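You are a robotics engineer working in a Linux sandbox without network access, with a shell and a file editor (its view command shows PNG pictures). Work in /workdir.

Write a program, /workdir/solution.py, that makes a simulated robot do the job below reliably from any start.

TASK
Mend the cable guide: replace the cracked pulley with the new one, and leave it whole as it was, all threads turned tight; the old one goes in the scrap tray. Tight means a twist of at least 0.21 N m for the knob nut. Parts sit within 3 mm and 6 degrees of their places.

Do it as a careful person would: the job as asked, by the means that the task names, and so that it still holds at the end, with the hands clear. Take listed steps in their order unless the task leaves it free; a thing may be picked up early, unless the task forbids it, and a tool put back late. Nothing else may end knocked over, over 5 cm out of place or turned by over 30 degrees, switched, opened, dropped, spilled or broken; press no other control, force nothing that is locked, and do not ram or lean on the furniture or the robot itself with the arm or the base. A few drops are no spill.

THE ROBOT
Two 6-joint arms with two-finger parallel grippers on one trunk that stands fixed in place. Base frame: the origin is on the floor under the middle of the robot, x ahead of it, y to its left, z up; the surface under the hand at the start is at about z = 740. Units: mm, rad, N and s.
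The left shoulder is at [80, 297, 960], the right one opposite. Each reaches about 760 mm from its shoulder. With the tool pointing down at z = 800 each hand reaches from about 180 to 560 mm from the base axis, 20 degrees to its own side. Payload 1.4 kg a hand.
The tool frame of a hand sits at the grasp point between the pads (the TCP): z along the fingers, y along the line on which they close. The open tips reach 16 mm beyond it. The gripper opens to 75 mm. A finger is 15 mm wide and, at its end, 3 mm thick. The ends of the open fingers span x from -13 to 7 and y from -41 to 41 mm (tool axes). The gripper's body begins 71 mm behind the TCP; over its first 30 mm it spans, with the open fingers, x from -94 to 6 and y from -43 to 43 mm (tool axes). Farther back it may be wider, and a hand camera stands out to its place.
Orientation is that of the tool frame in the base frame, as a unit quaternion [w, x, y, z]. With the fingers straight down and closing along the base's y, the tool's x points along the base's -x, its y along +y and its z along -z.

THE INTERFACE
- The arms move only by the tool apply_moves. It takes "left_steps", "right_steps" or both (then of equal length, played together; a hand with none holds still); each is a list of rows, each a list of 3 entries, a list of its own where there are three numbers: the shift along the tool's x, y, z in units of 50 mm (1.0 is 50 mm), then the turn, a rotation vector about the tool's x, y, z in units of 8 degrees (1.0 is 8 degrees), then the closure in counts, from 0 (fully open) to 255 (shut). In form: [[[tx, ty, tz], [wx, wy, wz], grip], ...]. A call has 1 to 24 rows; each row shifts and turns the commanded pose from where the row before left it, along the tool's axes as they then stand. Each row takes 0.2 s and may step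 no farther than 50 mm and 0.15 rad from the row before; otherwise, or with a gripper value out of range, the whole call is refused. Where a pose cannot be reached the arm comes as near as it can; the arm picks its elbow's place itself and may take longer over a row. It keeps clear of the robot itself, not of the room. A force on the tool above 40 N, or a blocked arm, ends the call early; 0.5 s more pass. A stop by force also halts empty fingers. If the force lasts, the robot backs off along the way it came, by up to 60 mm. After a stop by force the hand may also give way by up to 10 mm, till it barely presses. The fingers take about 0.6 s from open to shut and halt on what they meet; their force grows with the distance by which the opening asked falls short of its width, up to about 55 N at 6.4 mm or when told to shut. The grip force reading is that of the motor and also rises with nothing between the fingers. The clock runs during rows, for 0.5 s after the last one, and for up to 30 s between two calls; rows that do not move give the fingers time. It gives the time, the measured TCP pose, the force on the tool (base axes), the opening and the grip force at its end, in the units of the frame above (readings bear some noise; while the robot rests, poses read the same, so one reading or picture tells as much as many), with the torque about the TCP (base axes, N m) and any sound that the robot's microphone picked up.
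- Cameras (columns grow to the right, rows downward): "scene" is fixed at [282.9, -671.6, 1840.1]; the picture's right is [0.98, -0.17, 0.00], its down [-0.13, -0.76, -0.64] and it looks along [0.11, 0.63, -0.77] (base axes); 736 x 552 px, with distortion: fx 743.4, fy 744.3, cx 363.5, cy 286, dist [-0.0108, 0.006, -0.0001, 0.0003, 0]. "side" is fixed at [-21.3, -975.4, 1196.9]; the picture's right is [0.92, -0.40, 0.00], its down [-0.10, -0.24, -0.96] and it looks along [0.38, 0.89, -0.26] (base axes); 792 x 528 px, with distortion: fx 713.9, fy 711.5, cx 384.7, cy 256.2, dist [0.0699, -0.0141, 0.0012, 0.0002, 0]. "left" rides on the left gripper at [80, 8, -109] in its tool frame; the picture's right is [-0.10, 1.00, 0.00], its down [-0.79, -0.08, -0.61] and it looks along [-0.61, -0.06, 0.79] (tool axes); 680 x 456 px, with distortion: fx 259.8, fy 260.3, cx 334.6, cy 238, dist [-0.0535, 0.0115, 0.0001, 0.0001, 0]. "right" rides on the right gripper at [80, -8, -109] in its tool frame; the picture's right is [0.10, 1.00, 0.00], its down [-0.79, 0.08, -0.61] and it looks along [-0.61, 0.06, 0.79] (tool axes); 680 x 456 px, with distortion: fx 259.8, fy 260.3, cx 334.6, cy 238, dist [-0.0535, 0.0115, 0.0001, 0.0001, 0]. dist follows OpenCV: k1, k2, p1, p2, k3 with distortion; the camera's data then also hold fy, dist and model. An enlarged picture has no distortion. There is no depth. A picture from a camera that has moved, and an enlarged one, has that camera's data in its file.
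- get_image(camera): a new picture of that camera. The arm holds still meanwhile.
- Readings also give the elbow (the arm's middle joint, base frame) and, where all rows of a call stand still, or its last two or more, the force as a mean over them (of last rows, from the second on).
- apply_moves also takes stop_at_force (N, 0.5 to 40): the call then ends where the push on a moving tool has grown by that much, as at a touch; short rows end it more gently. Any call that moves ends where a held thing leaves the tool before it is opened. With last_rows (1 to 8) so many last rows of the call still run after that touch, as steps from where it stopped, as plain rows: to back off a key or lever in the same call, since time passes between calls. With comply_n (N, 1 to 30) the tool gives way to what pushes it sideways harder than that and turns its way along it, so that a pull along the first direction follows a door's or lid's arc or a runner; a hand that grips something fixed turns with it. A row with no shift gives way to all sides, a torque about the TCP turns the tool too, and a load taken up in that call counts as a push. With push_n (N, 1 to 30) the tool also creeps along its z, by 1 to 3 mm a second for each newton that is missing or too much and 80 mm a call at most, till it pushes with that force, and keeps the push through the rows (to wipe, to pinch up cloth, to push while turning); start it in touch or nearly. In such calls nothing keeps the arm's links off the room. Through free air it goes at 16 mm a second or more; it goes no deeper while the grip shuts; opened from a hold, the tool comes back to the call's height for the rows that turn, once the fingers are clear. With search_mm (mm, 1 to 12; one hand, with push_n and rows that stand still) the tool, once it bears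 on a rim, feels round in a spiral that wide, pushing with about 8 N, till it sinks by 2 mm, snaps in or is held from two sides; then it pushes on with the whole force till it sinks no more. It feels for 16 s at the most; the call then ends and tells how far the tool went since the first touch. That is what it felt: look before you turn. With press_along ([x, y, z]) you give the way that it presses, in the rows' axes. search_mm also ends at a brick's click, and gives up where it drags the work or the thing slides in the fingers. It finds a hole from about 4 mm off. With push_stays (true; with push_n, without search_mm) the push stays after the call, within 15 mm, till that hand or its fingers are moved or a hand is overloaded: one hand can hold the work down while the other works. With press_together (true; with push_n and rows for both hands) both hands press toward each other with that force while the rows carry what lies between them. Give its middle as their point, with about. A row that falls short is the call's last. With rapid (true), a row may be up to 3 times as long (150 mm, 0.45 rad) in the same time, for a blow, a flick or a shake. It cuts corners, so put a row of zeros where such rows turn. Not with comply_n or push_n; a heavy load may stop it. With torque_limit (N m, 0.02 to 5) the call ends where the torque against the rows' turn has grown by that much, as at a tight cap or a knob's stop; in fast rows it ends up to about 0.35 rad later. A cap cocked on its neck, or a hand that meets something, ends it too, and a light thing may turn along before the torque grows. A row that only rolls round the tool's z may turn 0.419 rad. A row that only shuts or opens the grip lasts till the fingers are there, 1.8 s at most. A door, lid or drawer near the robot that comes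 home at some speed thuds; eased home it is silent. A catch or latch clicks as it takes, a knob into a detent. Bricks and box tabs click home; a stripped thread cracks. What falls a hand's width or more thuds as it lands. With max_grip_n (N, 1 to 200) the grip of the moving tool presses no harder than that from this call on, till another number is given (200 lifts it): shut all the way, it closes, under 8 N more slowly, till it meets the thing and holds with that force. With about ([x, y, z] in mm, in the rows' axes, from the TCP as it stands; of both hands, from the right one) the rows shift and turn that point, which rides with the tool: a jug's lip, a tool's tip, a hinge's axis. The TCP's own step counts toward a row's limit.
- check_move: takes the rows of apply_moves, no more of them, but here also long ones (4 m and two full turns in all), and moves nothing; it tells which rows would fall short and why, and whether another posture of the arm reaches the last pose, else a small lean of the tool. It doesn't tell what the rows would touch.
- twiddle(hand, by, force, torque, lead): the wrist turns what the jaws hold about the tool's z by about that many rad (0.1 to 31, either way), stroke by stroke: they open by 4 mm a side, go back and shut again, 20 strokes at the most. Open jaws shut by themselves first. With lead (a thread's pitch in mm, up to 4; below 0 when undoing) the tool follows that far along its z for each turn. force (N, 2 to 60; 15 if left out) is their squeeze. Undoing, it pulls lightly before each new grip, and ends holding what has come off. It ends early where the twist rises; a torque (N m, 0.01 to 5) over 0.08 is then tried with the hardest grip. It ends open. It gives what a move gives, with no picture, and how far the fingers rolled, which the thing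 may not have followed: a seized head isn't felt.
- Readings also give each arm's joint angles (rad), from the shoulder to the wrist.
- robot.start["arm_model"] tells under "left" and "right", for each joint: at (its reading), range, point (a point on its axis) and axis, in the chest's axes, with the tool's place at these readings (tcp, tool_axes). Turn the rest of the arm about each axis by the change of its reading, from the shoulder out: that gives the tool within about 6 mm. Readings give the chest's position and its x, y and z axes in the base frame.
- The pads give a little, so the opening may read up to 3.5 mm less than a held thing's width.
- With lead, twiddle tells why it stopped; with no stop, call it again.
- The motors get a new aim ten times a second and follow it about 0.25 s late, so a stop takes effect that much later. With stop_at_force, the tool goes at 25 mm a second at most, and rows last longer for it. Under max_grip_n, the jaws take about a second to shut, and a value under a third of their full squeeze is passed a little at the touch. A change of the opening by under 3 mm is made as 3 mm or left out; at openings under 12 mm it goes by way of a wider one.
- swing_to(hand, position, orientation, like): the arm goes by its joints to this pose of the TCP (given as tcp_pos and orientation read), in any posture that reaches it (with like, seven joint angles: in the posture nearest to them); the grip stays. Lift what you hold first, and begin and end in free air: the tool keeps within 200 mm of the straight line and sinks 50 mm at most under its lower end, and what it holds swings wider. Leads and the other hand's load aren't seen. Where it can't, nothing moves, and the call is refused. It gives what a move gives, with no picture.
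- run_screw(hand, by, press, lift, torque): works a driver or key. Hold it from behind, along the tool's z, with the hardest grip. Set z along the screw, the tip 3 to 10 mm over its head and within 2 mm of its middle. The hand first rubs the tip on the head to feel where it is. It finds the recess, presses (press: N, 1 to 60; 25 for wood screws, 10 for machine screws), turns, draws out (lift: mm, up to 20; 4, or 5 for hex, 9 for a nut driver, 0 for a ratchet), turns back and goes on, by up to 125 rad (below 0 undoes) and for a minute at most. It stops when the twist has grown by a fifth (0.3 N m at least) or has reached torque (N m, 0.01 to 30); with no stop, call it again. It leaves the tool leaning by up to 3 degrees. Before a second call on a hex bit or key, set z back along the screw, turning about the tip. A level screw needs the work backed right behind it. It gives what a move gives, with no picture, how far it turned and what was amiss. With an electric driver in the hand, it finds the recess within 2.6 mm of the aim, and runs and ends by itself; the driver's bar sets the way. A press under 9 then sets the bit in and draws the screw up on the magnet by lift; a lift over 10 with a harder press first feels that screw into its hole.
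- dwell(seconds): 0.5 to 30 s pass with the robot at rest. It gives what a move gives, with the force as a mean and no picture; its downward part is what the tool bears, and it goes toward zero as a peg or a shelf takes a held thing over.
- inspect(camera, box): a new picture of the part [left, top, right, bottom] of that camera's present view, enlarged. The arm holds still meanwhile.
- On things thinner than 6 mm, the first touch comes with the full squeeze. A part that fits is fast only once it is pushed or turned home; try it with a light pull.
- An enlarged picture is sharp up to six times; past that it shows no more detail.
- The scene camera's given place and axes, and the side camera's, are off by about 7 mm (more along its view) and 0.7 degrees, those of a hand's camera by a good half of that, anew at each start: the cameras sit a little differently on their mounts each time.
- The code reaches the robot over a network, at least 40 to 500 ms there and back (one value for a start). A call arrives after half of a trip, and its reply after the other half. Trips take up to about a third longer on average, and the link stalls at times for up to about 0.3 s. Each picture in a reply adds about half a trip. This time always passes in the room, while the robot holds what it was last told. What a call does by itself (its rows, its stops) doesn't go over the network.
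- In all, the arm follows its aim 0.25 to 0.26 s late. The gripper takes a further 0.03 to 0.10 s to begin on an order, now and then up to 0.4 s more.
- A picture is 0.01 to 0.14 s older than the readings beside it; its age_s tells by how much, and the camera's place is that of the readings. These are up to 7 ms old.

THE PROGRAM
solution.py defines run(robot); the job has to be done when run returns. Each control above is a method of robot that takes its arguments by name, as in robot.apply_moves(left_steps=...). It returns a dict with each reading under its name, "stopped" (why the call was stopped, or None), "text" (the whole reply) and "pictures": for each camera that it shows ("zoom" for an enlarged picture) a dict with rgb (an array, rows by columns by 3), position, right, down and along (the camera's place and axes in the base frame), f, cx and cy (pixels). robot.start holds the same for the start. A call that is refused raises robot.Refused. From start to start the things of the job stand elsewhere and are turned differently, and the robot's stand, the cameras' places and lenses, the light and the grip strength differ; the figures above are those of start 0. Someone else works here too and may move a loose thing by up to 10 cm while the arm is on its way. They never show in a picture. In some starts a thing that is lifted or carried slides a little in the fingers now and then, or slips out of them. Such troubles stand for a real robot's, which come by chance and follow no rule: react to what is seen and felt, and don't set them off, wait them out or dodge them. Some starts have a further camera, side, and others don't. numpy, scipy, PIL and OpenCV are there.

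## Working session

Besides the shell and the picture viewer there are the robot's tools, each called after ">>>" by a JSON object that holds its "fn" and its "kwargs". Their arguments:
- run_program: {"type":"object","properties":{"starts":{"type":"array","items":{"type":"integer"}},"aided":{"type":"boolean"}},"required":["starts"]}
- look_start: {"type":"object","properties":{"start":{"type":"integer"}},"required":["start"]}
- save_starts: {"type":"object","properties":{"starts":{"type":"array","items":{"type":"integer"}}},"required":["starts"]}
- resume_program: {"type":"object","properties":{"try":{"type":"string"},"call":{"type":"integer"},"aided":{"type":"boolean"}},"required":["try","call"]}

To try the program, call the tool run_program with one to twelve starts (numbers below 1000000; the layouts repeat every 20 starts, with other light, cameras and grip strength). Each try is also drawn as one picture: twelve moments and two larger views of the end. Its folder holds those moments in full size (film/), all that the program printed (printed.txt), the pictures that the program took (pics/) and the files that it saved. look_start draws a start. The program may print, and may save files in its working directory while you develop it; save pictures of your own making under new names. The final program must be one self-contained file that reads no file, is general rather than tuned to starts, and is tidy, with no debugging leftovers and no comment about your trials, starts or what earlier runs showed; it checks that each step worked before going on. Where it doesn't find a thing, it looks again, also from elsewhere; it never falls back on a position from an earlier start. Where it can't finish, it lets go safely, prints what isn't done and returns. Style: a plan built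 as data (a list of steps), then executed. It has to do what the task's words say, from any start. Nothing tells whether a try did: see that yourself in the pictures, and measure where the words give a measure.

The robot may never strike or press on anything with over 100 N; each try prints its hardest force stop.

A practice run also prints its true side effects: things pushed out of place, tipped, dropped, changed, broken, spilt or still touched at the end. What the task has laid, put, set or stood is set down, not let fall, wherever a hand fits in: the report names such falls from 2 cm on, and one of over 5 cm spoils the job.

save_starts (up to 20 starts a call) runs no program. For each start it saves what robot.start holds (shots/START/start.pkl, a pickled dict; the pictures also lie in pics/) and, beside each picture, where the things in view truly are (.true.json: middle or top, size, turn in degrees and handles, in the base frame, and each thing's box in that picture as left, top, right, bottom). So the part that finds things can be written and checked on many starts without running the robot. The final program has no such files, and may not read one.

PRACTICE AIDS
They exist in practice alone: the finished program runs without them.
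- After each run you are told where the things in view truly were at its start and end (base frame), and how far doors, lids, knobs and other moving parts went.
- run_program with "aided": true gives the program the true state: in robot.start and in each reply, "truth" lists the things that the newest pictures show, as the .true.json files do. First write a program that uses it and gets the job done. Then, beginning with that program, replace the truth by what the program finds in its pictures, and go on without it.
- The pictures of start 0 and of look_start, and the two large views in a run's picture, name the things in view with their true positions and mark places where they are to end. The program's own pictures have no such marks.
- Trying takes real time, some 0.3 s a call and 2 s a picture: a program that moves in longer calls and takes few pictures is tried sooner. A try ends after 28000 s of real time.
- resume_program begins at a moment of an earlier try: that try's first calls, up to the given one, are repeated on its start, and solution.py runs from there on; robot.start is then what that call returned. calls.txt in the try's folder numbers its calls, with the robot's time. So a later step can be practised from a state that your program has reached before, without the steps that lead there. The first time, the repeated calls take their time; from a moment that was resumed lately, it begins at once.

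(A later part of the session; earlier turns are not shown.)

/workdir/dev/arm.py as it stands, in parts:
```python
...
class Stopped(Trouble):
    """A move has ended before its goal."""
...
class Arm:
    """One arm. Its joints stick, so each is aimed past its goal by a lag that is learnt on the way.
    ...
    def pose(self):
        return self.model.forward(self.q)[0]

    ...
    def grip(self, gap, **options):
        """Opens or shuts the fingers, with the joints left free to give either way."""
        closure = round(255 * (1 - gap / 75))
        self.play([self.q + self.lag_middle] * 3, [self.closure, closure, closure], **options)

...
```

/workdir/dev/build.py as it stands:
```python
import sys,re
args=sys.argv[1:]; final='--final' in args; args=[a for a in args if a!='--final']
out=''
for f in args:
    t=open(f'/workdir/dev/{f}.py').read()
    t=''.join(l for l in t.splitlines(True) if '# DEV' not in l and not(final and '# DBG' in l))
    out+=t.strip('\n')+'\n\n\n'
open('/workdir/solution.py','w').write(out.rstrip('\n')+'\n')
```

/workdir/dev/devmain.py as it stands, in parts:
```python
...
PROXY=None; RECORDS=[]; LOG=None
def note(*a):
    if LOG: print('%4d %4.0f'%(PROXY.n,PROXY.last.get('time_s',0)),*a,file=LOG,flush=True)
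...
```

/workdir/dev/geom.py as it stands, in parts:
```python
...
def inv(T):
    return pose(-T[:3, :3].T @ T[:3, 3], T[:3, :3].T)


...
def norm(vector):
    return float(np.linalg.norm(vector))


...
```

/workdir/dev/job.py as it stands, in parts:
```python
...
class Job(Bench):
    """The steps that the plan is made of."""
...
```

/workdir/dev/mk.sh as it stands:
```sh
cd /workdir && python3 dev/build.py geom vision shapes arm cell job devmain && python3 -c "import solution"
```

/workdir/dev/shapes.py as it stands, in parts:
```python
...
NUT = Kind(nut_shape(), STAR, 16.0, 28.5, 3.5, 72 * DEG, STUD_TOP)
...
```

```bash
cd /workdir; awk '/STEP 9/{f=1} /STEP 10/{f=0} f' runs/025_start20/log.txt | cut -c1-170 | head -60; awk '/STEP 15/{f=1} /STEP 16/{f=0} f' runs/025_start26/log.txt | cut -c1-170 | head -20
```

```text
 241    0 STEP 9 scrap cracked pulley wall 1066
 244    0   look 0.72 563 [-0.7  0.2 -0.1] [-0.2  0.1 -0.1] [0.3 0.3 0.3]
 246    0   look 0.70 541 [ 0.3  0.4 -0.1] [-0.1  0.  -0.1] [0.2 0.2 0.3]
 249  555   at grasp [-0.1 -0.1 -0.5]
 251  561   !! apply_moves stopped in row 10 (left hand): the held thing left the tool; the commanded pose is now the measured one
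 251  561   TROUBLE stopped in row 10 (left hand): the held thing left the tool; the commanded pose is now the measured one
 257    0   look 0.67 509 [1.5 1.7 0.3] [0.2 0.3 0.2] [0.4 0.4 0.4]
 258    0   gauge cracked pulley 0.57 139 [-0.3  0.2 -0.1] tilt 0.3 yaw -0
 261    0   look 0.66 560 [-0.7 -2.2 -0.2] [-0.1  0.4 -0.5] [0.3 0.3 0.4]
 263    0   look 0.67 550 [0.6 0.5 0.2] [ 0.1  0.1 -0.1] [0.2 0.2 0.3]
 268  592   at grasp [ 0.2 -0.2 -0.3]
 271    0   load cracked pulley 0.60 143 [ 1.2  0.  18.5] [-0.   0.1  0.4] [-0.1  0.3  0. ] 50.9
 271    0   carry [81. 90. 97. 97. 97. 90. 76. 62. 49. 49. 49. 49. 42. 36.]
 273    0   look 0.72 252 [-0.5 -0.9 -0.3] [ 0.2 -0.2  0.3] [1.3 1.3 1. ]
 274    0   load cracked pulley 0.62 143 [ 1.3 -0.  18.3] [-0.1  0.1  0.1] [-0.  0. -0.] 50.9
 276  609   set down [-0.3 -0.1 -1.7]
 279    0   locate cracked pulley 0.65 163 [365.2 -27.1 755.2] tilt 0.2 like 0.77 (-0.71, -0.02)
 283    0   look 0.74 276 [-1.7  1.7  1.3] [-0.1  0.4 -0.5] [1.3 0.8 1.5]
 284    0   locate cracked pulley 0.76 163 [365.7 -26.6 754. ] tilt 0.3 like 0.80 (-0.64, 0.04)
 286    0   look 0.81 171 [-0.1 -2.6  1.1] [0.4 0.3 0.4] [2.1 2.8 2.7]
 287    0   locate cracked pulley 0.70 163 [365.5 -26.6 753.9] tilt 0.3 like 0.77 (-0.68, 0.05)
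 289  637   at grasp [-0.2 -0.6  0.1]
 292    0   load cracked pulley 0.69 143 [ 2.3  0.1 18. ] [-0.4 -0.3  0.4] [ 0.  0. -0.] 50.9
 292    0   carry [33. 33. 33. 33. 33. 44. 58. 65. 65. 65. 65. 65. 65. 65. 65. 65.]
 294    0   tray [[0.69 1.73 0.   0.  ]]
 296    0   tray [[ 0.68 -1.73 -1.73  0.  ]]
 298    0   load cracked pulley 0.82 143 [ 2.3  0.1 18. ] [-0.  0. -0.] [ 0.1 -0.   0. ] 50.9
 300  656   set down [-1.  -0.4 -1.6]
 303    0   locate cracked pulley 0.81 163 [ 517.8 -177.4  758.9] tilt 0.2 like 0.86 (-0.57, 0.03)
 544    0 STEP 15 mount right nut wall 2173
 548    0   look 0.70 347 [ 1.4  0.8 -0.7] [ 0.2 -0.1  0.7] [0.4 0.4 0.6]
 549    0   locate right nut 0.09 113 [ 442.4 -167.1  752.3] tilt 13.2 like 0.11 (-0.86, -0.06)
 549    0   TROUBLE the right nut is not where it was
 554    0   look 0.75 385 [ 0.6 -0.9 -0.1] [-0.1 -0.3  0.3] [0.8 0.6 1. ]
 555    0   sight right nut [(0.61, array([ 368., -206.])), (0.32, array([ 578., -107.])), (0.29, array([ 584., -186.])), (0.2, array([ 407., -125.]))]
 557    0   look 0.78 251 [-0.8 -0.5 -1.1] [ 0.1 -0.2 -0.1] [1.4 0.6 2. ]
 558    0   locate right nut 0.68 112 [ 367.6 -205.7  753. ] tilt 0.2 like 0.91 (-1.01, 0.4)
 561    0   look 0.77 201 [ 0.9 -0.6 -1.2] [ 0.2 -0.4 -0.1] [1.4 0.8 1.8]
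 562    0   locate right nut 0.70 111 [ 367.2 -205.6  753.9] tilt 0.5 like 0.81 (-1.16, 0.4)
 564    0   look 0.81 160 [-1.5  0.5  0.2] [-0.1 -0.6  0.1] [3.1 1.5 3.1]
 565    0   locate right nut 0.72 112 [ 367.  -205.8  753.7] tilt 0.6 like 0.83 (-1.12, 0.38)
 570 1143   at grasp [ 0.6  0.5 -0.2]
 573    0   load right nut 0.82 95 [ 1.1  0.1 21. ] [-0.2  0.1 -0.1] [ 0.2 -0.1  0.5] 27.6
 574    0   load right nut 0.82 96 [ 1.   0.1 21. ] [ 0.  0. -0.] [ 0.1 -0.   0.1] 27.6
 574    0   held [ 0.3 -1.3  4.9] 10.2
 574    0   carry [37. 37. 48. 62. 76. 90. 97. 97. 97.]
 576    0   look 0.76 289 [-1.1  0.  -0.1] [0.2 0.  0.1] [0.6 0.5 0.7]
 577    0   load right nut 0.81 95 [ 1.1  0.2 20.9] [-0.1 -0.   0.1] [0.  0.3 0. ] 27.6
 579    0   look 0.75 307 [ 0.8 -0.5 -0.2] [ 0.2 -0.3  0. ] [0.6 0.5 0.7]
```

```bash
cd /workdir; grep -l "left the tool" runs/*/log.txt runs/*/printed.txt 2>/dev/null | cut -d/ -f2 | sort -u | tr '\n' ' '; for r in 020_start11 020_start16; do grep -B7 -A10 -m1 "left the tool" runs/$r/log.txt | cut -c1-160; echo; done; grep -h "  load " runs/02[05]*/log.txt | python3 -c "
import sys,re,numpy as np
for l in sys.stdin:
    v=[np.array(x.split(),float) for x in re.findall(r'\[([^\]]*)\]',l)]
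    if np.linalg.norm(v[1])>2.5 or np.linalg.norm(v[2][:2])>4: print(l.strip()[:130])
" | head -30
```

```text
012_start4 012_start9 014_start15 020_start11 020_start16 025_start20  358    0   look 0.73 341 [ 0.6 -0.2 -0.4] [ 0.1 -0.3  0.1] [0.2 0.3 0.7]
 359    0   locate cover bar 0.80 237 [ 338.  -100.6  752.3] tilt 0.4 like 0.86 (-0.08, 0.39)
 364  754   at grasp [-0.4 -0.2 -1. ]
 367    0   load cover bar 0.75 219 [ 1.   0.2 19.9] [-0.3  1.  -0.4] [-0.1 -0.  -0. ] 33.0
 368    0   load cover bar 0.75 219 [ 0.9  0.2 20. ] [ 0.   0.1 -0.1] [ 0.   0.2 -0. ] 33.0
 368    0   held [ 0.2 -1.3  3.8] 11.1
 368    0   carry [37. 48. 62. 76. 90. 97. 97. 97.]
 369  762   !! apply_moves stopped in row 8 (right hand): the held thing left the tool; the commanded pose is now the measured one
 369  762   TROUBLE stopped in row 8 (right hand): the held thing left the tool; the commanded pose is now the measured one
 374    0   look 0.76 565 [-0.7  0.9  0.1] [-0.2  0.  -0.1] [0.8 0.8 0.6]
 375    0   sight cover bar [(0.81, array([371., -98.])), (0.51, array([370., -84.])), (0.49, array([ 372., -113.])), (0.3, array([370., -69.]))]
 377    0   look 0.68 502 [-0.4  0.1 -0.2] [ 0.1 -0.1 -0.1] [0.5 0.6 0.6]
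 378    0   locate cover bar 0.86 272 [371.8 -99.2 756.3] tilt 10.6 like 0.90 (-0.01, 0.42)
 381    0   look 0.81 400 [ 0.3 -0.3 -0.4] [0.1 0.2 0.2] [0.3 0.3 0.5]
 382    0   locate cover bar 0.82 236 [371.4 -98.9 755.6] tilt 10.6 like 0.81 (-0.13, 0.34)
 384    0   look 0.79 339 [ 0.8 -0.5  0.3] [-0.1 -0.   0.1] [0.3 0.3 0.5]
 385    0   locate cover bar 0.81 237 [371.5 -98.9 755.9] tilt 10.7 like 0.80 (-0.16, 0.37)
 388  793   at grasp [ 0.4 -0.1 -0.7]

 201    0   load cover bar 0.71 218 [ 0.8  0.1 19.6] [ 0.   0.3 -0.5] [ 0.3 -0.1 -0. ] 32.9
 203  440   set down [-0.9 -0.7  0.5]
 206    0   locate cover bar 0.81 236 [275.8 -79.9 751.7] tilt 0.4 like 0.96 (0.11, 0.41)
 206    0 STEP 8 set_aside collar wall 1405
 209    0   look 0.73 497 [ 0.8 -2.2 -0.7] [-0.1  0.  -0.5] [0.4 0.3 0.4]
 211    0   look 0.73 450 [-0.7  2.1 -0. ] [ 0.  -0.   0.1] [0.3 0.2 0.4]
 213  456   at grasp [-0.1  0.4  0.1]
 215  461   !! apply_moves stopped in row 7 (right hand): the held thing left the tool; the commanded pose is now the measured one
 215  461   TROUBLE stopped in row 7 (right hand): the held thing left the tool; the commanded pose is now the measured one
 220    0   look 0.74 481 [-0.   0.2 -0.3] [0.1 0.1 0.3] [0.5 0.4 0.5]
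 221    0   gauge collar 0.82 92 [ 0.3  0.2 -0.2] tilt 0.6 yaw 0
 224    0   look 0.72 529 [ 0.3 -0.4  0.1] [-0.1 -0.   0. ] [0.4 0.3 0.4]
 226    0   look 0.75 445 [ 0.3  0.  -0.2] [-0.   0.1  0.1] [0.3 0.2 0.4]
 229  480   at grasp [0.6 0.6 0.4]
 232    0   load collar 0.74 94 [ 0.3  0.  18.4] [ 0.2  0.2 -0.3] [0. 0. 0.] 20.5
 232    0   carry [81. 86. 93. 97. 97. 90. 76. 62. 48. 34. 36.]
 234    0   look 0.74 196 [ 2.   1.1 -2. ] [ 0.5 -0.4  0.3] [2.  1.2 2.3]
 235    0   load collar 0.87 94 [ 0.2  0.1 18.3] [0.  0.1 0. ] [ 0.  -0.1  0. ] 20.5

246    0   load cracked pulley 0.77 148 [ 5.3  0.  22.1] [-1.  -0.3 -3.8] [ 0.7 -2.1 -0. ] 50.2
253    0   load cracked pulley 0.77 144 [ 2.1  0.  21.8] [ 0.9 -0.2 -3.1] [-0.7 -2.8  0. ] 50.4
455    0   load cover bar 0.67 216 [ 2.   0.3 22.6] [ 0.  -0.2 -3. ] [ 0.6 -0.  -0.1] 32.7
394    0   load cover bar 0.65 217 [ 3.3 -0.1 22.1] [-0.  -0.3 -3.6] [-1.1  0.5 -0.3] 32.6
```

```bash
cd /workdir; for r in 012_start4 012_start9 014_start15; do echo $r; grep -B3 -A2 -m1 "left the tool" runs/$r/log.txt | cut -c1-160; done; grep -n -B3 -A1 -E "load .*\[ *[-0-9.]+ +[-0-9.]+ +-3\.[0-9]\]" runs/02[05]*/log.txt | cut -c1-170; grep -A14 "^== 251 " runs/025_start20/texts.txt | cut -c1-200
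```

```text
012_start4
 209    0   look 0.66 332 [0.5 0.2 0.5] [-0.1 -0.2 -0. ] [0.2 0.2 0.2]
 213  441   at grasp [ 0.1  0.9 -0.6]
 216    0   load cover bar 0.61 216 [ 3.4 -0.1 18.5] [-0.2  0.8 -0.2] [-0.1  0.2 -0. ] 32.9
 217  449   !! apply_moves stopped in row 6 (left hand): the held thing left the tool; the commanded pose is now the measured one
 217  449 Traceback (most recent call last):
  File "solution.py", line 1569, in run
012_start9
 224    0   look 0.63 334 [0.5 0.7 0.5] [-0.1 -0.2  0.1] [0.2 0.2 0.2]
 226  550   at grasp [ 0.2  0.1 -0.4]
 229    0   load cover bar 0.72 218 [ 1.  -0.1 19.1] [-0.1 -0.7 -0.6] [-0.1  0.2 -0. ] 33.0
 230  559   !! apply_moves stopped in row 6 (left hand): the held thing left the tool; the commanded pose is now the measured one
 230  559 Traceback (most recent call last):
  File "solution.py", line 1569, in run
014_start15
  42  100    open 0 gap 50.5 tw 0.03 F [-1.4  0.9 -0.3] 0.1 [483.0, 21.0, 807.0] -96.0 0 F [482.0, -35.0, 785.0] 0
  46  107    undo 0 gap 28.0 tw 0.12 F [ 5.7 -6.4 -0.5] 58.8 [483.0, 21.0, 808.0] -3.0 0 F [482.0, -35.0, 785.0] 0
  51  118    grip 18 0 gap 27.9 tw 0.03 F [10.1 -7.   2.4] 15.5 [483.0, 21.0, 808.0] -3.0 0 F [482.0, -35.0, 785.0] 0
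  52  123   !! apply_moves stopped in row 14 (left hand): the held thing left the tool; the commanded pose is now the measured one
  52  123   TROUBLE the left arm was stopped: stopped in row 14 (left hand): the held thing left the tool; the commanded pose is now the measured one
  57    0   look 0.76 266 [-1.3  0.3  0.2] [ 0.2 -0.   0.6] [0.3 0.2 0.3]
runs/020_start10/log.txt-113- 239    0   carry [90. 97. 97. 97. 97. 97. 97. 90. 76. 62. 49. 49. 58. 65. 65. 65. 65. 65. 65. 65.]
runs/020_start10/log.txt-114- 242    0   tray [[0.69 1.73 0.   0.  ]]
runs/020_start10/log.txt-115- 244    0   tray [[ 0.67  0.   -1.73  0.  ]]
runs/020_start10/log.txt:116: 246    0   load cracked pulley 0.77 148 [ 5.3  0.  22.1] [-1.  -0.3 -3.8] [ 0.7 -2.1 -0. ] 50.2
runs/020_start10/log.txt-117- 248  531   set down [-2.  -1.1 -2.9]
--
runs/020_start11/log.txt-112- 246    0   carry [90. 97. 97. 97. 97. 97. 97. 90. 76. 62. 49. 49. 58. 65. 65. 65. 65. 65. 65. 65.]
runs/020_start11/log.txt-113- 249    0   tray [[ 0.63  0.   -1.73  0.  ]]
runs/020_start11/log.txt-114- 251    0   tray [[ 0.67 -1.73 -3.45  0.  ]]
runs/020_start11/log.txt:115: 253    0   load cracked pulley 0.77 144 [ 2.1  0.  21.8] [ 0.9 -0.2 -3.1] [-0.7 -2.8  0. ] 50.4
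runs/020_start11/log.txt-116- 255  568   set down [-1.8 -0.3 -1.1]
--
runs/025_start20/log.txt-188- 391    0   held [ 0.1 -1.   2.7] 11.2
runs/025_start20/log.txt-189- 391    0   carry [37. 48. 62. 76. 90. 97. 97. 97.]
runs/025_start20/log.txt-190- 393    0   look 0.75 211 [0.9 1.9 0.2] [-0.4  0.4  0.1] [1.2 0.8 0.7]
runs/025_start20/log.txt:191: 394    0   load cover bar 0.65 217 [ 3.3 -0.1 22.1] [-0.  -0.3 -3.6] [-1.1  0.5 -0.3] 32.6
runs/025_start20/log.txt-192- 396    0   look 0.69 233 [ 2.6 -1.  -1.7] [0.5 1.7 0.1] [2.  0.9 0.6]
== 251 {'left_steps': 16} time_s: 561.0
left_tcp_pos: [480.4, 111.1, 815.7]
left_orientation: [0.099, 0.509, 0.854, -0.044]
left_ft_force: [2.6, -1.3, -0.1]
left_wrist_torque: [0.13, 0.03, 0.01]
left_finger_gap: 9.6
left_grasp_force: 33.6
left_joint angles: [0.44, 0.812, 0.0, 1.33, 0.81, 1.464, -0.625]
left_elbow: [251.0, 210.1, 1142.0]
right_tcp_pos: [247.4, -333.6, 998.3]
right_orientation: [0.107, -0.014, 0.994, 0.008]
right_ft_force: [-0.4, -0.2, -0.1]
right_wrist_torque: [-0.02, -0.02, -0.03]
right_finger_gap: 74.9
right_grasp_force: 0.1
```

```bash
cd /workdir; cat > dev/chaos.py <<'EOF'
import random as _r
_rng=_r.Random(str(PROXY.start['left_tcp_pos'])+str(CH.get('seed',0))+str(PROXY.start['pictures']['scene']['rgb'].sum()))
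_follow=Arm.follow
_count={}
def _chaos(self,path,learn=True,**o):
    p=self.load
    if p is not None and len(path)>=5 and sys._getframe(2).f_code.co_name=='travel':
        key='nut' if p.kind is NUT else p.name
        if _rng.random()<CH['p'].get(key,0) and _count.get(key,0)<CH.get('most',{}).get(key,99):
            _count[key]=_count.get(key,0)+1
            k=_rng.randrange(1,len(path)); _follow(self,path[:k],False,**o)
            g=(inv(JOB.guide)@self.pose@p.grasp)[:3,3].round()
            self.grip(p.kind.width+14); self.grip(0)
            T=[]
            for cam in('scene',self.side): T+=PROXY.get_image(camera=cam).get('truth') or []
            c=[t['centre'] for t in T if 'frame' in t['name']]
            L={str((np.array(t['centre'])-(c[0][0],c[0][1],753)).round().tolist())+' tilt %s'%t['tilt'] for t in T if key in t['name'] and 'centre' in t and c}
            note('DROP',p.name,'from',g,'->',*L)
            raise Stopped('chaos')
    return _follow(self,path,learn,**o)
Arm.follow=_chaos
_init=Job.__init__
def _i(self,r):
    global JOB; JOB=self; _init(self,r)
Job.__init__=_i
import sys
EOF
cat > dev/e6.py <<'EOF'
_mode=int(PROXY.start['pictures']['scene']['rgb'].sum())%2
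if _mode:
    CH={'p':{'nut':0.5}}
    PLAN=[("find_guide",),("search_tray",),("unscrew","left nut")]+[("set_aside","left nut"),("mount","left nut"),("unscrew","left nut")]*5
else:
    CH={'p':{'cover bar':.45,'collar':.5,'cracked pulley':.4,'new pulley':.4},'most':{'cover bar':3,'collar':3,'cracked pulley':2,'new pulley':2}}
    PLAN=PLAN[:13]
note('MODE',_mode)
exec(open('/workdir/dev/chaos.py').read(),globals())
EOF
echo '{"exec":"/workdir/dev/e6.py"}' > dev/cfg.json; sh dev/mk.sh
```

```text
(no output)
```

>>> {"fn": "run_program", "kwargs": {"starts": [40,41,42,43,44,45,46,47,48,49,50,55], "aided": true}}

```text
start 40: the program ran to its end; ended at 923 s after 508 calls; force stops 0; side effects: none; picture: runs/026_start40/film.png
truly, at the start (base frame, mm): new pulley middle [546.0, 449.0, 762.0], turned 58.0 degrees; cover bar middle [482.0, 115.0, 795.0], turned -90.0 degrees; knob nut middle [482.0, 171.0, 807.0], turned -90.0 degrees; knob nut middle [482.0, 59.0, 807.0], turned -90.0 degrees; cracked pulley middle [482.0, 115.0, 772.0], turned -90.0 degrees; guide scrap top [522.0, -165.0, 757.0], turned -90.0 degrees; guide parts board middle [452.0, 115.0, 751.0], turned -90.0 degrees; guide frame middle [482.0, 115.0, 785.0], turned -90.0 degrees; scrap tray middle [522.0, -165.0, 768.0], turned -90.0 degrees; guide leaflet middle [691.0, 115.0, 873.0], turned -90.0 degrees
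truly, at the end (base frame, mm): new pulley middle [546.0, 449.0, 762.0], turned 58.0 degrees; cover bar middle [482.0, 115.0, 795.0], turned -89.0 degrees; knob nut middle [482.0, 171.0, 807.0], turned -29.0 degrees; knob nut middle [483.0, 59.0, 807.0], turned -89.0 degrees; cracked pulley middle [482.0, 115.0, 772.0], turned -89.0 degrees; guide scrap top [522.0, -165.0, 757.0], turned -90.0 degrees; scrap tray middle [522.0, -165.0, 768.0], turned -90.0 degrees; guide parts board middle [452.0, 115.0, 751.0], turned -90.0 degrees; guide frame middle [482.0, 115.0, 785.0], turned -89.0 degrees
set_aside left nut: chaos
unscrew left nut: stopped in row 10 (left hand): the held thing left the tool; the commanded pose is now the measured one
unscrew left nut: stopped in row 11 (left hand): the held thing left the tool; the commanded pose is now the measured one
set_aside left nut: chaos
set_aside left nut: chaos
set_aside left nut: chaos
mount left nut: chaos
mount left nut: the left nut is not on its seat
mount left nut: the left nut is not where it was
mount left nut: the left hand cannot get at the left nut
mount left nut: the left hand cannot get at the left nut
mount left nut: the left hand cannot get at the left nut
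FAILED ('mount', 'left nut')
wall 1805

start 41: the program ran to its end; ended at 623 s after 337 calls; force stops 0; side effects: none; picture: runs/026_start41/film.png
truly, at the start (base frame, mm): new pulley middle [294.0, 207.0, 762.0], turned -54.0 degrees; cover bar middle [332.0, -85.0, 795.0], turned -90.0 degrees; knob nut middle [332.0, -29.0, 807.0], turned -90.0 degrees; knob nut middle [332.0, -141.0, 807.0], turned -90.0 degrees; cracked pulley middle [332.0, -85.0, 772.0], turned -90.0 degrees; guide scrap top [372.0, -365.0, 757.0], turned -90.0 degrees; guide frame middle [332.0, -85.0, 785.0], turned -90.0 degrees; guide parts board middle [302.0, -85.0, 751.0], turned -90.0 degrees; scrap tray middle [372.0, -365.0, 768.0], turned -90.0 degrees; guide leaflet middle [541.0, -85.0, 873.0], turned -90.0 degrees
truly, at the end (base frame, mm): new pulley middle [294.0, 207.0, 762.0], turned -54.0 degrees; cover bar middle [332.0, -85.0, 795.0], turned -90.0 degrees; knob nut middle [332.0, -30.0, 807.0], turned -61.0 degrees; knob nut middle [332.0, -141.0, 807.0], turned -90.0 degrees; cracked pulley middle [332.0, -85.0, 772.0], turned -90.0 degrees; guide scrap top [372.0, -365.0, 757.0], turned -90.0 degrees; scrap tray middle [372.0, -365.0, 768.0], turned -90.0 degrees; guide frame middle [332.0, -85.0, 785.0], turned -90.0 degrees; guide parts board middle [302.0, -85.0, 751.0], turned -90.0 degrees; guide leaflet middle [541.0, -85.0, 873.0], turned -90.0 degrees
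mount left nut: chaos
mount left nut: chaos
mount left nut: the left nut is not on its seat
mount left nut: the left nut is not where it was
mount left nut: the right arm cannot look at [143. -83.]
mount left nut: the right hand cannot get at the left nut
FAILED ('mount', 'left nut')
wall 1102

start 42: the program ran to its end; ended at 404 s after 195 calls; force stops 0; side effects: none; picture: runs/026_start42/film.png
truly, at the start (base frame, mm): new pulley middle [403.0, 382.0, 762.0], turned -56.0 degrees; cover bar middle [382.0, 115.0, 795.0], turned -90.0 degrees; knob nut middle [382.0, 171.0, 807.0], turned -90.0 degrees; knob nut middle [382.0, 59.0, 807.0], turned -90.0 degrees; cracked pulley middle [382.0, 115.0, 772.0], turned -90.0 degrees; guide scrap top [422.0, -165.0, 757.0], turned -90.0 degrees; guide frame middle [382.0, 115.0, 785.0], turned -90.0 degrees; guide parts board middle [352.0, 115.0, 751.0], turned -90.0 degrees; scrap tray middle [422.0, -165.0, 768.0], turned -90.0 degrees; guide leaflet middle [591.0, 115.0, 873.0], turned -90.0 degrees
truly, at the end (base frame, mm): new pulley middle [403.0, 382.0, 762.0], turned -56.0 degrees; cover bar middle [382.0, 115.0, 795.0], turned -90.0 degrees; knob nut middle [493.0, 127.0, 759.0], turned 128.0 degrees; knob nut middle [382.0, 59.0, 807.0], turned -89.0 degrees; cracked pulley middle [382.0, 115.0, 772.0], turned -89.0 degrees; guide scrap top [422.0, -165.0, 757.0], turned -90.0 degrees; scrap tray middle [422.0, -165.0, 768.0], turned -90.0 degrees; guide parts board middle [352.0, 115.0, 751.0], turned -90.0 degrees; guide frame middle [382.0, 115.0, 785.0], turned -90.0 degrees; guide leaflet middle [598.0, 116.0, 873.0], turned -91.0 degrees
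mount left nut: chaos
mount left nut: chaos
mount left nut: the left nut is not where it was
mount left nut: the left hand cannot get at the left nut
mount left nut: the left hand cannot get at the left nut
mount left nut: the left hand cannot get at the left nut
FAILED ('mount', 'left nut')
wall 807

start 43: the program ran to its end; ended at 478 s after 267 calls; force stops 0; side effects: none; picture: runs/026_start43/film.png
truly, at the start (base frame, mm): new pulley middle [387.0, 324.0, 762.0], turned -89.0 degrees; cover bar middle [432.0, 15.0, 795.0], turned -90.0 degrees; knob nut middle [432.0, 71.0, 807.0], turned -90.0 degrees; knob nut middle [432.0, -41.0, 807.0], turned -90.0 degrees; cracked pulley middle [432.0, 15.0, 772.0], turned -90.0 degrees; guide scrap top [472.0, -265.0, 757.0], turned -90.0 degrees; guide parts board middle [402.0, 15.0, 751.0], turned -90.0 degrees; guide frame middle [432.0, 15.0, 785.0], turned -90.0 degrees; scrap tray middle [472.0, -265.0, 768.0], turned -90.0 degrees; guide leaflet middle [647.0, 29.0, 873.0], turned -89.0 degrees
truly, at the end (base frame, mm): new pulley middle [387.0, 324.0, 762.0], turned -89.0 degrees; cover bar middle [432.0, 14.0, 795.0], turned -90.0 degrees; knob nut middle [399.0, 165.0, 765.0], turned -6.0 degrees; knob nut middle [432.0, -41.0, 807.0], turned -90.0 degrees; cracked pulley middle [432.0, 15.0, 772.0], turned -90.0 degrees; guide scrap top [472.0, -265.0, 757.0], turned -90.0 degrees; scrap tray middle [472.0, -265.0, 768.0], turned -90.0 degrees; guide parts board middle [402.0, 15.0, 751.0], turned -90.0 degrees; guide frame middle [432.0, 15.0, 785.0], turned -90.0 degrees
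mount left nut: chaos
mount left nut: chaos
mount left nut: the left hand cannot get at the left nut
mount left nut: the left hand cannot get at the left nut
mount left nut: the left hand cannot get at the left nut
mount left nut: the left hand cannot get at the left nut
FAILED ('mount', 'left nut')
wall 885

start 44: the program ran to its end; ended at 730 s after 399 calls; force stops 0; side effects: none; picture: runs/026_start44/film.png
truly, at the start (base frame, mm): new pulley middle [461.0, 334.0, 762.0], turned 151.0 degrees; cover bar middle [382.0, 65.0, 795.0], turned -90.0 degrees; knob nut middle [382.0, 121.0, 807.0], turned -90.0 degrees; knob nut middle [382.0, 9.0, 807.0], turned -90.0 degrees; cracked pulley middle [382.0, 65.0, 772.0], turned -90.0 degrees; guide scrap top [422.0, -215.0, 757.0], turned -90.0 degrees; guide frame middle [382.0, 65.0, 785.0], turned -90.0 degrees; guide parts board middle [352.0, 65.0, 751.0], turned -90.0 degrees; scrap tray middle [422.0, -215.0, 768.0], turned -90.0 degrees; guide leaflet middle [595.0, 49.0, 873.0], turned -91.0 degrees
truly, at the end (base frame, mm): new pulley middle [382.0, 64.0, 772.0], turned 89.0 degrees; bronze collar middle [382.0, 65.0, 786.0], turned -140.0 degrees; cover bar middle [383.0, 64.0, 795.0], turned -90.0 degrees; knob nut middle [394.0, 199.0, 761.0], turned 86.0 degrees; knob nut middle [395.0, -70.0, 761.0], turned 57.0 degrees; cracked pulley middle [422.0, -216.0, 766.0], turned -138.0 degrees; guide scrap top [422.0, -215.0, 757.0], turned -90.0 degrees; guide frame middle [383.0, 65.0, 785.0], turned -90.0 degrees; guide parts board middle [352.0, 65.0, 751.0], turned -90.0 degrees; guide leaflet middle [595.0, 49.0, 873.0], turned -91.0 degrees; scrap tray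 middle [422.0, -215.0, 768.0], turned -90.0 degrees
set_aside collar: chaos
wall 1559

start 45: the program ran to its end; ended at 586 s after 329 calls; force stops 0; side effects: none; picture: runs/026_start45/film.png
truly, at the start (base frame, mm): new pulley middle [479.0, 297.0, 762.0], turned -179.0 degrees; bronze collar middle [382.0, 15.0, 786.0], turned -90.0 degrees; cover bar middle [382.0, 15.0, 795.0], turned -90.0 degrees; knob nut middle [382.0, 71.0, 807.0], turned -90.0 degrees; knob nut middle [382.0, -41.0, 807.0], turned -90.0 degrees; cracked pulley middle [382.0, 15.0, 772.0], turned -90.0 degrees; guide scrap top [422.0, -265.0, 757.0], turned -90.0 degrees; guide frame middle [382.0, 15.0, 785.0], turned -90.0 degrees; guide parts board middle [352.0, 15.0, 751.0], turned -90.0 degrees; scrap tray middle [422.0, -265.0, 768.0], turned -90.0 degrees; guide leaflet middle [594.0, -2.0, 873.0], turned -90.0 degrees
truly, at the end (base frame, mm): new pulley middle [479.0, 297.0, 762.0], turned -179.0 degrees; bronze collar middle [382.0, 14.0, 786.0], turned -90.0 degrees; cover bar middle [382.0, 14.0, 795.0], turned -90.0 degrees; knob nut middle [382.0, 70.0, 807.0], turned -149.0 degrees; knob nut middle [382.0, -42.0, 807.0], turned -90.0 degrees; cracked pulley middle [382.0, 14.0, 772.0], turned -90.0 degrees; guide scrap top [422.0, -265.0, 757.0], turned -90.0 degrees; scrap tray middle [422.0, -265.0, 768.0], turned -90.0 degrees; guide parts board middle [352.0, 15.0, 751.0], turned -90.0 degrees; guide frame middle [382.0, 14.0, 785.0], turned -90.0 degrees
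set_aside left nut: chaos
mount left nut: chaos
mount left nut: the left nut is not on its seat
mount left nut: the left nut is not where it was
mount left nut: the left hand cannot get at the left nut
mount left nut: the left hand cannot get at the left nut
mount left nut: the left hand cannot get at the left nut
FAILED ('mount', 'left nut')
wall 1163

start 46: the program ran to its end; ended at 1355 s after 737 calls; force stops 0; side effects: none; picture: runs/026_start46/film.png
truly, at the start (base frame, mm): new pulley middle [494.0, 302.0, 762.0], turned -81.0 degrees; bronze collar middle [432.0, -35.0, 786.0], turned -90.0 degrees; cover bar middle [432.0, -35.0, 795.0], turned -90.0 degrees; knob nut middle [432.0, 21.0, 807.0], turned -90.0 degrees; knob nut middle [432.0, -91.0, 807.0], turned -90.0 degrees; cracked pulley middle [432.0, -35.0, 772.0], turned -90.0 degrees; guide scrap top [472.0, -315.0, 757.0], turned -90.0 degrees; guide parts board middle [402.0, -35.0, 751.0], turned -90.0 degrees; guide frame middle [432.0, -35.0, 785.0], turned -90.0 degrees; scrap tray middle [472.0, -315.0, 768.0], turned -90.0 degrees; guide leaflet middle [641.0, -35.0, 873.0], turned -90.0 degrees
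truly, at the end (base frame, mm): new pulley middle [494.0, 302.0, 762.0], turned -80.0 degrees; bronze collar middle [406.0, -92.0, 766.0], turned -102.0 degrees; cover bar middle [332.0, -37.0, 757.0], turned -90.0 degrees; knob nut middle [443.0, 99.0, 761.0], turned -129.0 degrees; knob nut middle [444.0, -169.0, 761.0], turned 54.0 degrees; cracked pulley middle [432.0, -36.0, 772.0], turned -90.0 degrees; guide scrap top [472.0, -315.0, 757.0], turned -90.0 degrees; scrap tray middle [472.0, -315.0, 768.0], turned -90.0 degrees; guide parts board middle [402.0, -35.0, 751.0], turned -90.0 degrees; guide frame middle [432.0, -36.0, 785.0], turned -90.0 degrees
set_aside cover bar: stopped in row 8 (right hand): the held thing left the tool; the commanded pose is now the measured one
set_aside collar: chaos
set_aside collar: the collar cannot be found
set_aside collar: the collar cannot be found
set_aside collar: the collar cannot be found
set_aside collar: the collar cannot be found
set_aside collar: the collar cannot be found
FAILED ('set_aside', 'collar')
wall 2293

start 47: the program ran to its end; ended at 993 s after 480 calls; force stops 0; side effects: none; picture: runs/026_start47/film.png
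truly, at the start (base frame, mm): new pulley middle [287.0, 364.0, 762.0], turned 12.0 degrees; cover bar middle [332.0, 65.0, 795.0], turned -90.0 degrees; knob nut middle [332.0, 121.0, 807.0], turned -90.0 degrees; knob nut middle [332.0, 9.0, 807.0], turned -90.0 degrees; cracked pulley middle [332.0, 65.0, 772.0], turned -90.0 degrees; guide scrap top [372.0, -215.0, 757.0], turned -90.0 degrees; guide frame middle [332.0, 65.0, 785.0], turned -90.0 degrees; guide parts board middle [302.0, 65.0, 751.0], turned -90.0 degrees; guide leaflet middle [541.0, 65.0, 873.0], turned -90.0 degrees; scrap tray middle [372.0, -215.0, 768.0], turned -90.0 degrees
truly, at the end (base frame, mm): new pulley middle [331.0, 65.0, 772.0], turned -87.0 degrees; bronze collar middle [331.0, 65.0, 786.0], turned -166.0 degrees; cover bar middle [261.0, 24.0, 757.0], turned -91.0 degrees; knob nut middle [343.0, 199.0, 761.0], turned 86.0 degrees; knob nut middle [341.0, -72.0, 761.0], turned 65.0 degrees; cracked pulley middle [367.0, -215.0, 766.0], turned -129.0 degrees; guide scrap top [372.0, -215.0, 757.0], turned -90.0 degrees; scrap tray middle [372.0, -215.0, 768.0], turned -90.0 degrees; guide frame middle [332.0, 64.0, 785.0], turned -90.0 degrees; guide parts board middle [302.0, 65.0, 751.0], turned -90.0 degrees; guide leaflet middle [541.0, 65.0, 873.0], turned -90.0 degrees
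set_aside collar: chaos
set_aside collar: chaos
mount cover bar: the cover bar is not where it was
mount cover bar: chaos
mount cover bar: the fingers do not get round the cover bar
mount cover bar: the fingers do not get round the cover bar
mount cover bar: the fingers do not get round the cover bar
mount cover bar: the fingers do not get round the cover bar
FAILED ('mount', 'cover bar')
wall 2127

start 48: the program ran to its end; ended at 1135 s after 531 calls; force stops 0; side effects: none; picture: runs/026_start48/film.png
truly, at the start (base frame, mm): new pulley middle [469.0, 392.0, 749.0], turned -125.0 degrees; cover bar middle [432.0, 15.0, 795.0], turned -90.0 degrees; knob nut middle [432.0, 71.0, 807.0], turned -90.0 degrees; knob nut middle [432.0, -41.0, 807.0], turned -90.0 degrees; cracked pulley middle [432.0, 15.0, 772.0], turned -90.0 degrees; guide scrap top [472.0, -265.0, 757.0], turned -90.0 degrees; guide parts board middle [402.0, 15.0, 751.0], turned -90.0 degrees; guide frame middle [432.0, 15.0, 785.0], turned -90.0 degrees; scrap tray middle [472.0, -265.0, 768.0], turned -90.0 degrees; guide leaflet middle [643.0, 22.0, 873.0], turned -90.0 degrees
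truly, at the end (base frame, mm): new pulley middle [469.0, 392.0, 749.0], turned -125.0 degrees; cover bar middle [432.0, 15.0, 795.0], turned -89.0 degrees; knob nut middle [523.0, 312.0, 765.0], turned 75.0 degrees; knob nut middle [433.0, -41.0, 807.0], turned -89.0 degrees; cracked pulley middle [432.0, 15.0, 772.0], turned -89.0 degrees; guide scrap top [472.0, -265.0, 757.0], turned -90.0 degrees; scrap tray middle [472.0, -265.0, 768.0], turned -90.0 degrees; guide parts board middle [402.0, 15.0, 751.0], turned -90.0 degrees; guide frame middle [432.0, 15.0, 785.0], turned -89.0 degrees
mount left nut: chaos
mount left nut: chaos
mount left nut: chaos
unscrew left nut: stopped in row 13 (left hand): the held thing left the tool; the commanded pose is now the measured one
unscrew left nut: stopped in row 9 (left hand): the held thing left the tool; the commanded pose is now the measured one
unscrew left nut: stopped in row 10 (left hand): the held thing left the tool; the commanded pose is now the measured one
set_aside left nut: chaos
mount left nut: chaos
mount left nut: chaos
mount left nut: chaos
mount left nut: the left hand cannot get at the left nut
mount left nut: the left hand cannot get at the left nut
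mount left nut: the left hand cannot get at the left nut
FAILED ('mount', 'left nut')
wall 1989

start 49: the program ran to its end; ended at 2482 s after 1188 calls; force stops 0; side effects: none; picture: runs/026_start49/film.png
truly, at the start (base frame, mm): new pulley middle [352.0, 393.0, 749.0], turned -33.0 degrees; cover bar middle [332.0, 15.0, 795.0], turned -90.0 degrees; knob nut middle [332.0, 71.0, 807.0], turned -90.0 degrees; knob nut middle [332.0, -41.0, 807.0], turned -90.0 degrees; cracked pulley middle [332.0, 15.0, 772.0], turned -90.0 degrees; guide scrap top [372.0, -265.0, 757.0], turned -90.0 degrees; guide frame middle [332.0, 15.0, 785.0], turned -90.0 degrees; guide parts board middle [302.0, 15.0, 751.0], turned -90.0 degrees; scrap tray middle [372.0, -265.0, 768.0], turned -90.0 degrees; guide leaflet middle [543.0, 24.0, 873.0], turned -90.0 degrees
truly, at the end (base frame, mm): new pulley middle [352.0, 393.0, 749.0], turned -33.0 degrees; cover bar middle [336.0, 14.0, 795.0], turned -90.0 degrees; knob nut middle [335.0, 71.0, 807.0], turned -27.0 degrees; knob nut middle [335.0, -42.0, 807.0], turned -89.0 degrees; cracked pulley middle [335.0, 14.0, 772.0], turned -90.0 degrees; guide scrap top [374.0, -266.0, 757.0], turned -90.0 degrees; scrap tray middle [374.0, -266.0, 768.0], turned -90.0 degrees; guide frame middle [335.0, 14.0, 785.0], turned -90.0 degrees; guide parts board middle [304.0, 14.0, 751.0], turned -90.0 degrees
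set_aside left nut: chaos
unscrew left nut: stopped in row 10 (left hand): the held thing left the tool; the commanded pose is now the measured one
unscrew left nut: stopped in row 9 (left hand): the held thing left the tool; the commanded pose is now the measured one
unscrew left nut: stopped in row 10 (left hand): the held thing left the tool; the commanded pose is now the measured one
unscrew left nut: stopped in row 9 (left hand): the held thing left the tool; the commanded pose is now the measured one
set_aside left nut: chaos
set_aside left nut: chaos
set_aside left nut: chaos
mount left nut: chaos
mount left nut: the left nut is not on its seat
unscrew left nut: the left nut does not come off
unscrew left nut: the left nut does not come off
unscrew left nut: the left nut does not come off
unscrew left nut: the left nut does not come off
unscrew left nut: the left nut is not where it was
unscrew left nut: the left nut is not where it was
FAILED ('unscrew', 'left nut')
wall 6792

start 50: the program ran to its end; ended at 869 s after 465 calls; force stops 0; side effects: none; picture: runs/026_start50/film.png
truly, at the start (base frame, mm): new pulley middle [422.0, 315.0, 762.0], turned 99.0 degrees; cover bar middle [382.0, 65.0, 795.0], turned -90.0 degrees; knob nut middle [382.0, 121.0, 807.0], turned -90.0 degrees; knob nut middle [382.0, 9.0, 807.0], turned -90.0 degrees; cracked pulley middle [382.0, 65.0, 772.0], turned -90.0 degrees; guide scrap top [422.0, -215.0, 757.0], turned -90.0 degrees; guide frame middle [382.0, 65.0, 785.0], turned -90.0 degrees; guide parts board middle [352.0, 65.0, 751.0], turned -90.0 degrees; guide leaflet middle [591.0, 65.0, 873.0], turned -90.0 degrees; scrap tray middle [422.0, -215.0, 768.0], turned -90.0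 degrees
truly, at the end (base frame, mm): new pulley middle [382.0, 64.0, 772.0], turned 64.0 degrees; bronze collar middle [382.0, 64.0, 786.0], turned -99.0 degrees; cover bar middle [381.0, 65.0, 795.0], turned -90.0 degrees; knob nut middle [394.0, 207.0, 761.0], turned 83.0 degrees; knob nut middle [391.0, -71.0, 761.0], turned 66.0 degrees; cracked pulley middle [420.0, -214.0, 766.0], turned -141.0 degrees; guide scrap top [422.0, -215.0, 757.0], turned -90.0 degrees; guide frame middle [382.0, 64.0, 785.0], turned -90.0 degrees; guide parts board middle [352.0, 65.0, 751.0], turned -90.0 degrees; guide leaflet middle [591.0, 65.0, 873.0], turned -90.0 degrees; scrap tray middle [422.0, -215.0, 768.0], turned -90.0 degrees
set_aside cover bar: chaos
set_aside cover bar: the fingers do not get round the cover bar
mount new pulley: chaos
wall 1923

start 55: the program ran to its end; ended at 1042 s after 496 calls; force stops 0; side effects: none; picture: runs/026_start55/film.png
truly, at the start (base frame, mm): new pulley middle [570.0, 256.0, 762.0], turned 66.0 degrees; bronze collar middle [482.0, -35.0, 786.0], turned -90.0 degrees; cover bar middle [482.0, -35.0, 795.0], turned -90.0 degrees; knob nut middle [482.0, 21.0, 807.0], turned -90.0 degrees; knob nut middle [482.0, -91.0, 807.0], turned -90.0 degrees; cracked pulley middle [482.0, -35.0, 772.0], turned -90.0 degrees; guide scrap top [522.0, -315.0, 757.0], turned -90.0 degrees; scrap tray middle [522.0, -315.0, 768.0], turned -90.0 degrees; guide parts board middle [452.0, -35.0, 751.0], turned -90.0 degrees; guide frame middle [482.0, -35.0, 785.0], turned -90.0 degrees; guide leaflet middle [691.0, -35.0, 873.0], turned -90.0 degrees
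truly, at the end (base frame, mm): new pulley middle [483.0, -36.0, 772.0], turned 35.0 degrees; bronze collar middle [483.0, -36.0, 786.0], turned -93.0 degrees; cover bar middle [482.0, -36.0, 795.0], turned -90.0 degrees; knob nut middle [498.0, 98.0, 761.0], turned 84.0 degrees; knob nut middle [493.0, -171.0, 761.0], turned 64.0 degrees; cracked pulley middle [519.0, -319.0, 766.0], turned -149.0 degrees; guide scrap top [522.0, -319.0, 757.0], turned -90.0 degrees; guide frame middle [482.0, -36.0, 785.0], turned -90.0 degrees; guide parts board middle [452.0, -35.0, 751.0], turned -90.0 degrees; guide leaflet middle [691.0, -35.0, 873.0], turned -90.0 degrees; scrap tray middle [522.0, -319.0, 768.0], turned -90.0 degrees
mount new pulley: chaos
mount collar: chaos
wall 2190
```

```bash
cd /workdir; for d in runs/026_*; do echo "== $d $(grep MODE $d/log.txt | awk '{print $4}')"; grep -E "DROP|TROUBLE" $d/log.txt | grep -v "TROUBLE chaos" | cut -c1-175 | sed -E 's/; the commanded.*//' | awk '{k=$0; sub(/^ *[0-9]+ +[0-9]+ +/,"",k); if(k!=p) print; p=k}'; done
```

```text
== runs/026_start40 1
 106    0 DROP left nut from [ 6. 86. 76.] -> [22.0, 172.0, 12.0] tilt 44 [23.0, 177.0, 12.0] tilt 44 [0.0, -56.0, 54.0] tilt 0
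 186  377   TROUBLE stopped in row 10 (left hand): the held thing left the tool
 198  401   TROUBLE stopped in row 11 (left hand): the held thing left the tool
 226    0 DROP left nut from [ 3. 93. 71.] -> [1.0, -56.0, 54.0] tilt 0 [-14.0, 149.0, 8.0] tilt 180
 256    0 DROP left nut from [-16. 151.  17.] -> [-20.0, 151.0, 8.0] tilt 180 [1.0, -56.0, 54.0] tilt 0
 285    0 DROP left nut from [ -1. 139.  12.] -> [1.0, 139.0, 8.0] tilt 180 [1.0, -56.0, 54.0] tilt 0
 356    0 DROP left nut from [ 10. 135.  27.] -> [1.0, -56.0, 54.0] tilt 0 [9.0, 134.0, 8.0] tilt 180
 421    0   TROUBLE the left nut is not on its seat
 427    0   TROUBLE the left nut is not where it was
 496  905   TROUBLE the left hand cannot get at the left nut
== runs/026_start41 1
 131    0 DROP left nut from [  7. 108.  59.] -> [0.0, -56.0, 54.0] tilt 0 [6.0, 107.0, 8.0] tilt 0
 164    0 DROP left nut from [ 2. 75. 81.] -> [6.0, 125.0, 8.0] tilt 180 [0.0, -56.0, 54.0] tilt 0
 240    0   TROUBLE the left nut is not on its seat
 246    0   TROUBLE the left nut is not where it was
 264    0   TROUBLE the right arm cannot look at [143. -83.]
 333  616   TROUBLE the right hand cannot get at the left nut
== runs/026_start42 1
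 123    0 DROP left nut from [-2. 55. 76.] -> [0.0, -56.0, 54.0] tilt 0 [-68.0, 68.0, 8.0] tilt 180
 153    0 DROP left nut from [ 1. 55. 78.] -> [0.0, -56.0, 54.0] tilt 0 [106.0, 12.0, 8.0] tilt 5
 173    0   TROUBLE the left nut is not where it was
 183  382   TROUBLE the left hand cannot get at the left nut
== runs/026_start43 1
 134    0 DROP left nut from [  8. 134.  28.] -> [8.0, 132.0, 8.0] tilt 0 [0.0, -56.0, 54.0] tilt 0
 163    0 DROP left nut from [ 2. 79. 77.] -> [-33.0, 150.0, 12.0] tilt 44 [0.0, -56.0, 54.0] tilt 0
 251  456   TROUBLE the left hand cannot get at the left nut
== runs/026_start44 0
 238    0 DROP collar from [-3.  3. 59.] -> [-73.0, 37.0, 9.0] tilt 154
== runs/026_start45 1
 106    0 DROP left nut from [ 3. 78. 77.] -> [13.0, 155.0, 8.0] tilt 180 [0.0, -56.0, 54.0] tilt 0
 156    0 DROP left nut from [ 2. 83. 79.] -> [0.0, -56.0, 54.0] tilt 0 [9.0, 161.0, 8.0] tilt 180
 230    0   TROUBLE the left nut is not on its seat
 236    0   TROUBLE the left nut is not where it was
 317  569   TROUBLE the left hand cannot get at the left nut
== runs/026_start46 0
 209  454   TROUBLE stopped in row 8 (right hand): the held thing left the tool
 255    0 DROP collar from [-22. -57.  77.] -> [-26.0, -56.0, 13.0] tilt 0
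 351    0   TROUBLE the collar cannot be found
== runs/026_start47 0
 224    0 DROP collar from [-21.  56.  78.] -> [-41.0, 55.0, 13.0] tilt 5
 251    0 DROP collar from [-41.  68.  24.] -> [-50.0, 76.0, 8.0] tilt 20
 376    0   TROUBLE the cover bar is not where it was
 408    0 DROP cover bar from [-53. -44.  55.] -> [-70.0, -40.0, 4.0] tilt 0
 431  913   TROUBLE the fingers do not get round the cover bar
== runs/026_start48 1
 129    0 DROP left nut from [  3. 108.  56.] -> [2.0, 108.0, 8.0] tilt 0 [0.0, -56.0, 54.0] tilt 0
 160    0 DROP left nut from [  1. 110.  26.] -> [0.0, -56.0, 54.0] tilt 0 [-5.0, 112.0, 8.0] tilt 0
 189    0 DROP left nut from [ 0. 56. 76.] -> [1.0, 56.0, 62.0] tilt 0 [0.0, -56.0, 54.0] tilt 0
 208  474   TROUBLE stopped in row 13 (left hand): the held thing left the tool
 220  503   TROUBLE stopped in row 9 (left hand): the held thing left the tool
 234  535   TROUBLE stopped in row 10 (left hand): the held thing left the tool
 259    0 DROP left nut from [-3. 57. 77.] -> [-48.0, 97.0, 8.0] tilt 180 [1.0, -56.0, 54.0] tilt 0
 339    0 DROP left nut from [  4. 123.  43.] -> [1.0, -56.0, 54.0] tilt 0 [6.0, 120.0, 8.0] tilt 180
 393    0 DROP left nut from [ 1. 76. 75.] -> [1.0, -56.0, 54.0] tilt 0 [4.0, 151.0, 8.0] tilt 180
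 446    0 DROP left nut from [ 3. 68. 77.] -> [1.0, -56.0, 54.0] tilt 0 [91.0, 297.0, 12.0] tilt 44
 519 1114   TROUBLE the left hand cannot get at the left nut
== runs/026_start49 1
 102    0 DROP left nut from [  7. 121.  14.] -> [8.0, 118.0, 8.0] tilt 0 [0.0, -56.0, 54.0] tilt 0
 167  348   TROUBLE stopped in row 10 (left hand): the held thing left the tool
 180  374   TROUBLE stopped in row 9 (left hand): the held thing left the tool
 192  400   TROUBLE stopped in row 10 (left hand): the held thing left the tool
 205  426   TROUBLE stopped in row 9 (left hand): the held thing left the tool
 228    0 DROP left nut from [ 3. 64. 76.] -> [32.0, 182.0, 8.0] tilt 180 [1.0, -56.0, 54.0] tilt 0
 260    0 DROP left nut from [ 35. 183.  14.] -> [33.0, 182.0, 8.0] tilt 180 [1.0, -56.0, 54.0] tilt 0
 290    0 DROP left nut from [ 22. 159.  10.] -> [1.0, -56.0, 54.0] tilt 0 [31.0, 150.0, 8.0] tilt 180
 370    0 DROP left nut from [  4. 138.  29.] -> [3.0, 137.0, 8.0] tilt 180 [1.0, -56.0, 54.0] tilt 0
 439    0   TROUBLE the left nut is not on its seat
 622 1218   TROUBLE the left nut does not come off
1173    0   TROUBLE the left nut is not where it was
== runs/026_start50 0
 230    0 DROP cover bar from [-32.   0.  73.] -> [-78.0, -4.0, 4.0] tilt 180
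 254  534   TROUBLE the fingers do not get round the cover bar
 367    0 DROP new pulley from [16. 88. 79.] -> [16.0, 102.0, 15.0] tilt 13
== runs/026_start55 0
 298    0 DROP new pulley from [ 91. 292.  13.] -> [103.0, 292.0, 10.0] tilt 0
 372    0 DROP collar from [ -42. -112.   29.] -> [-42.0, -111.0, 5.0] tilt 0
```

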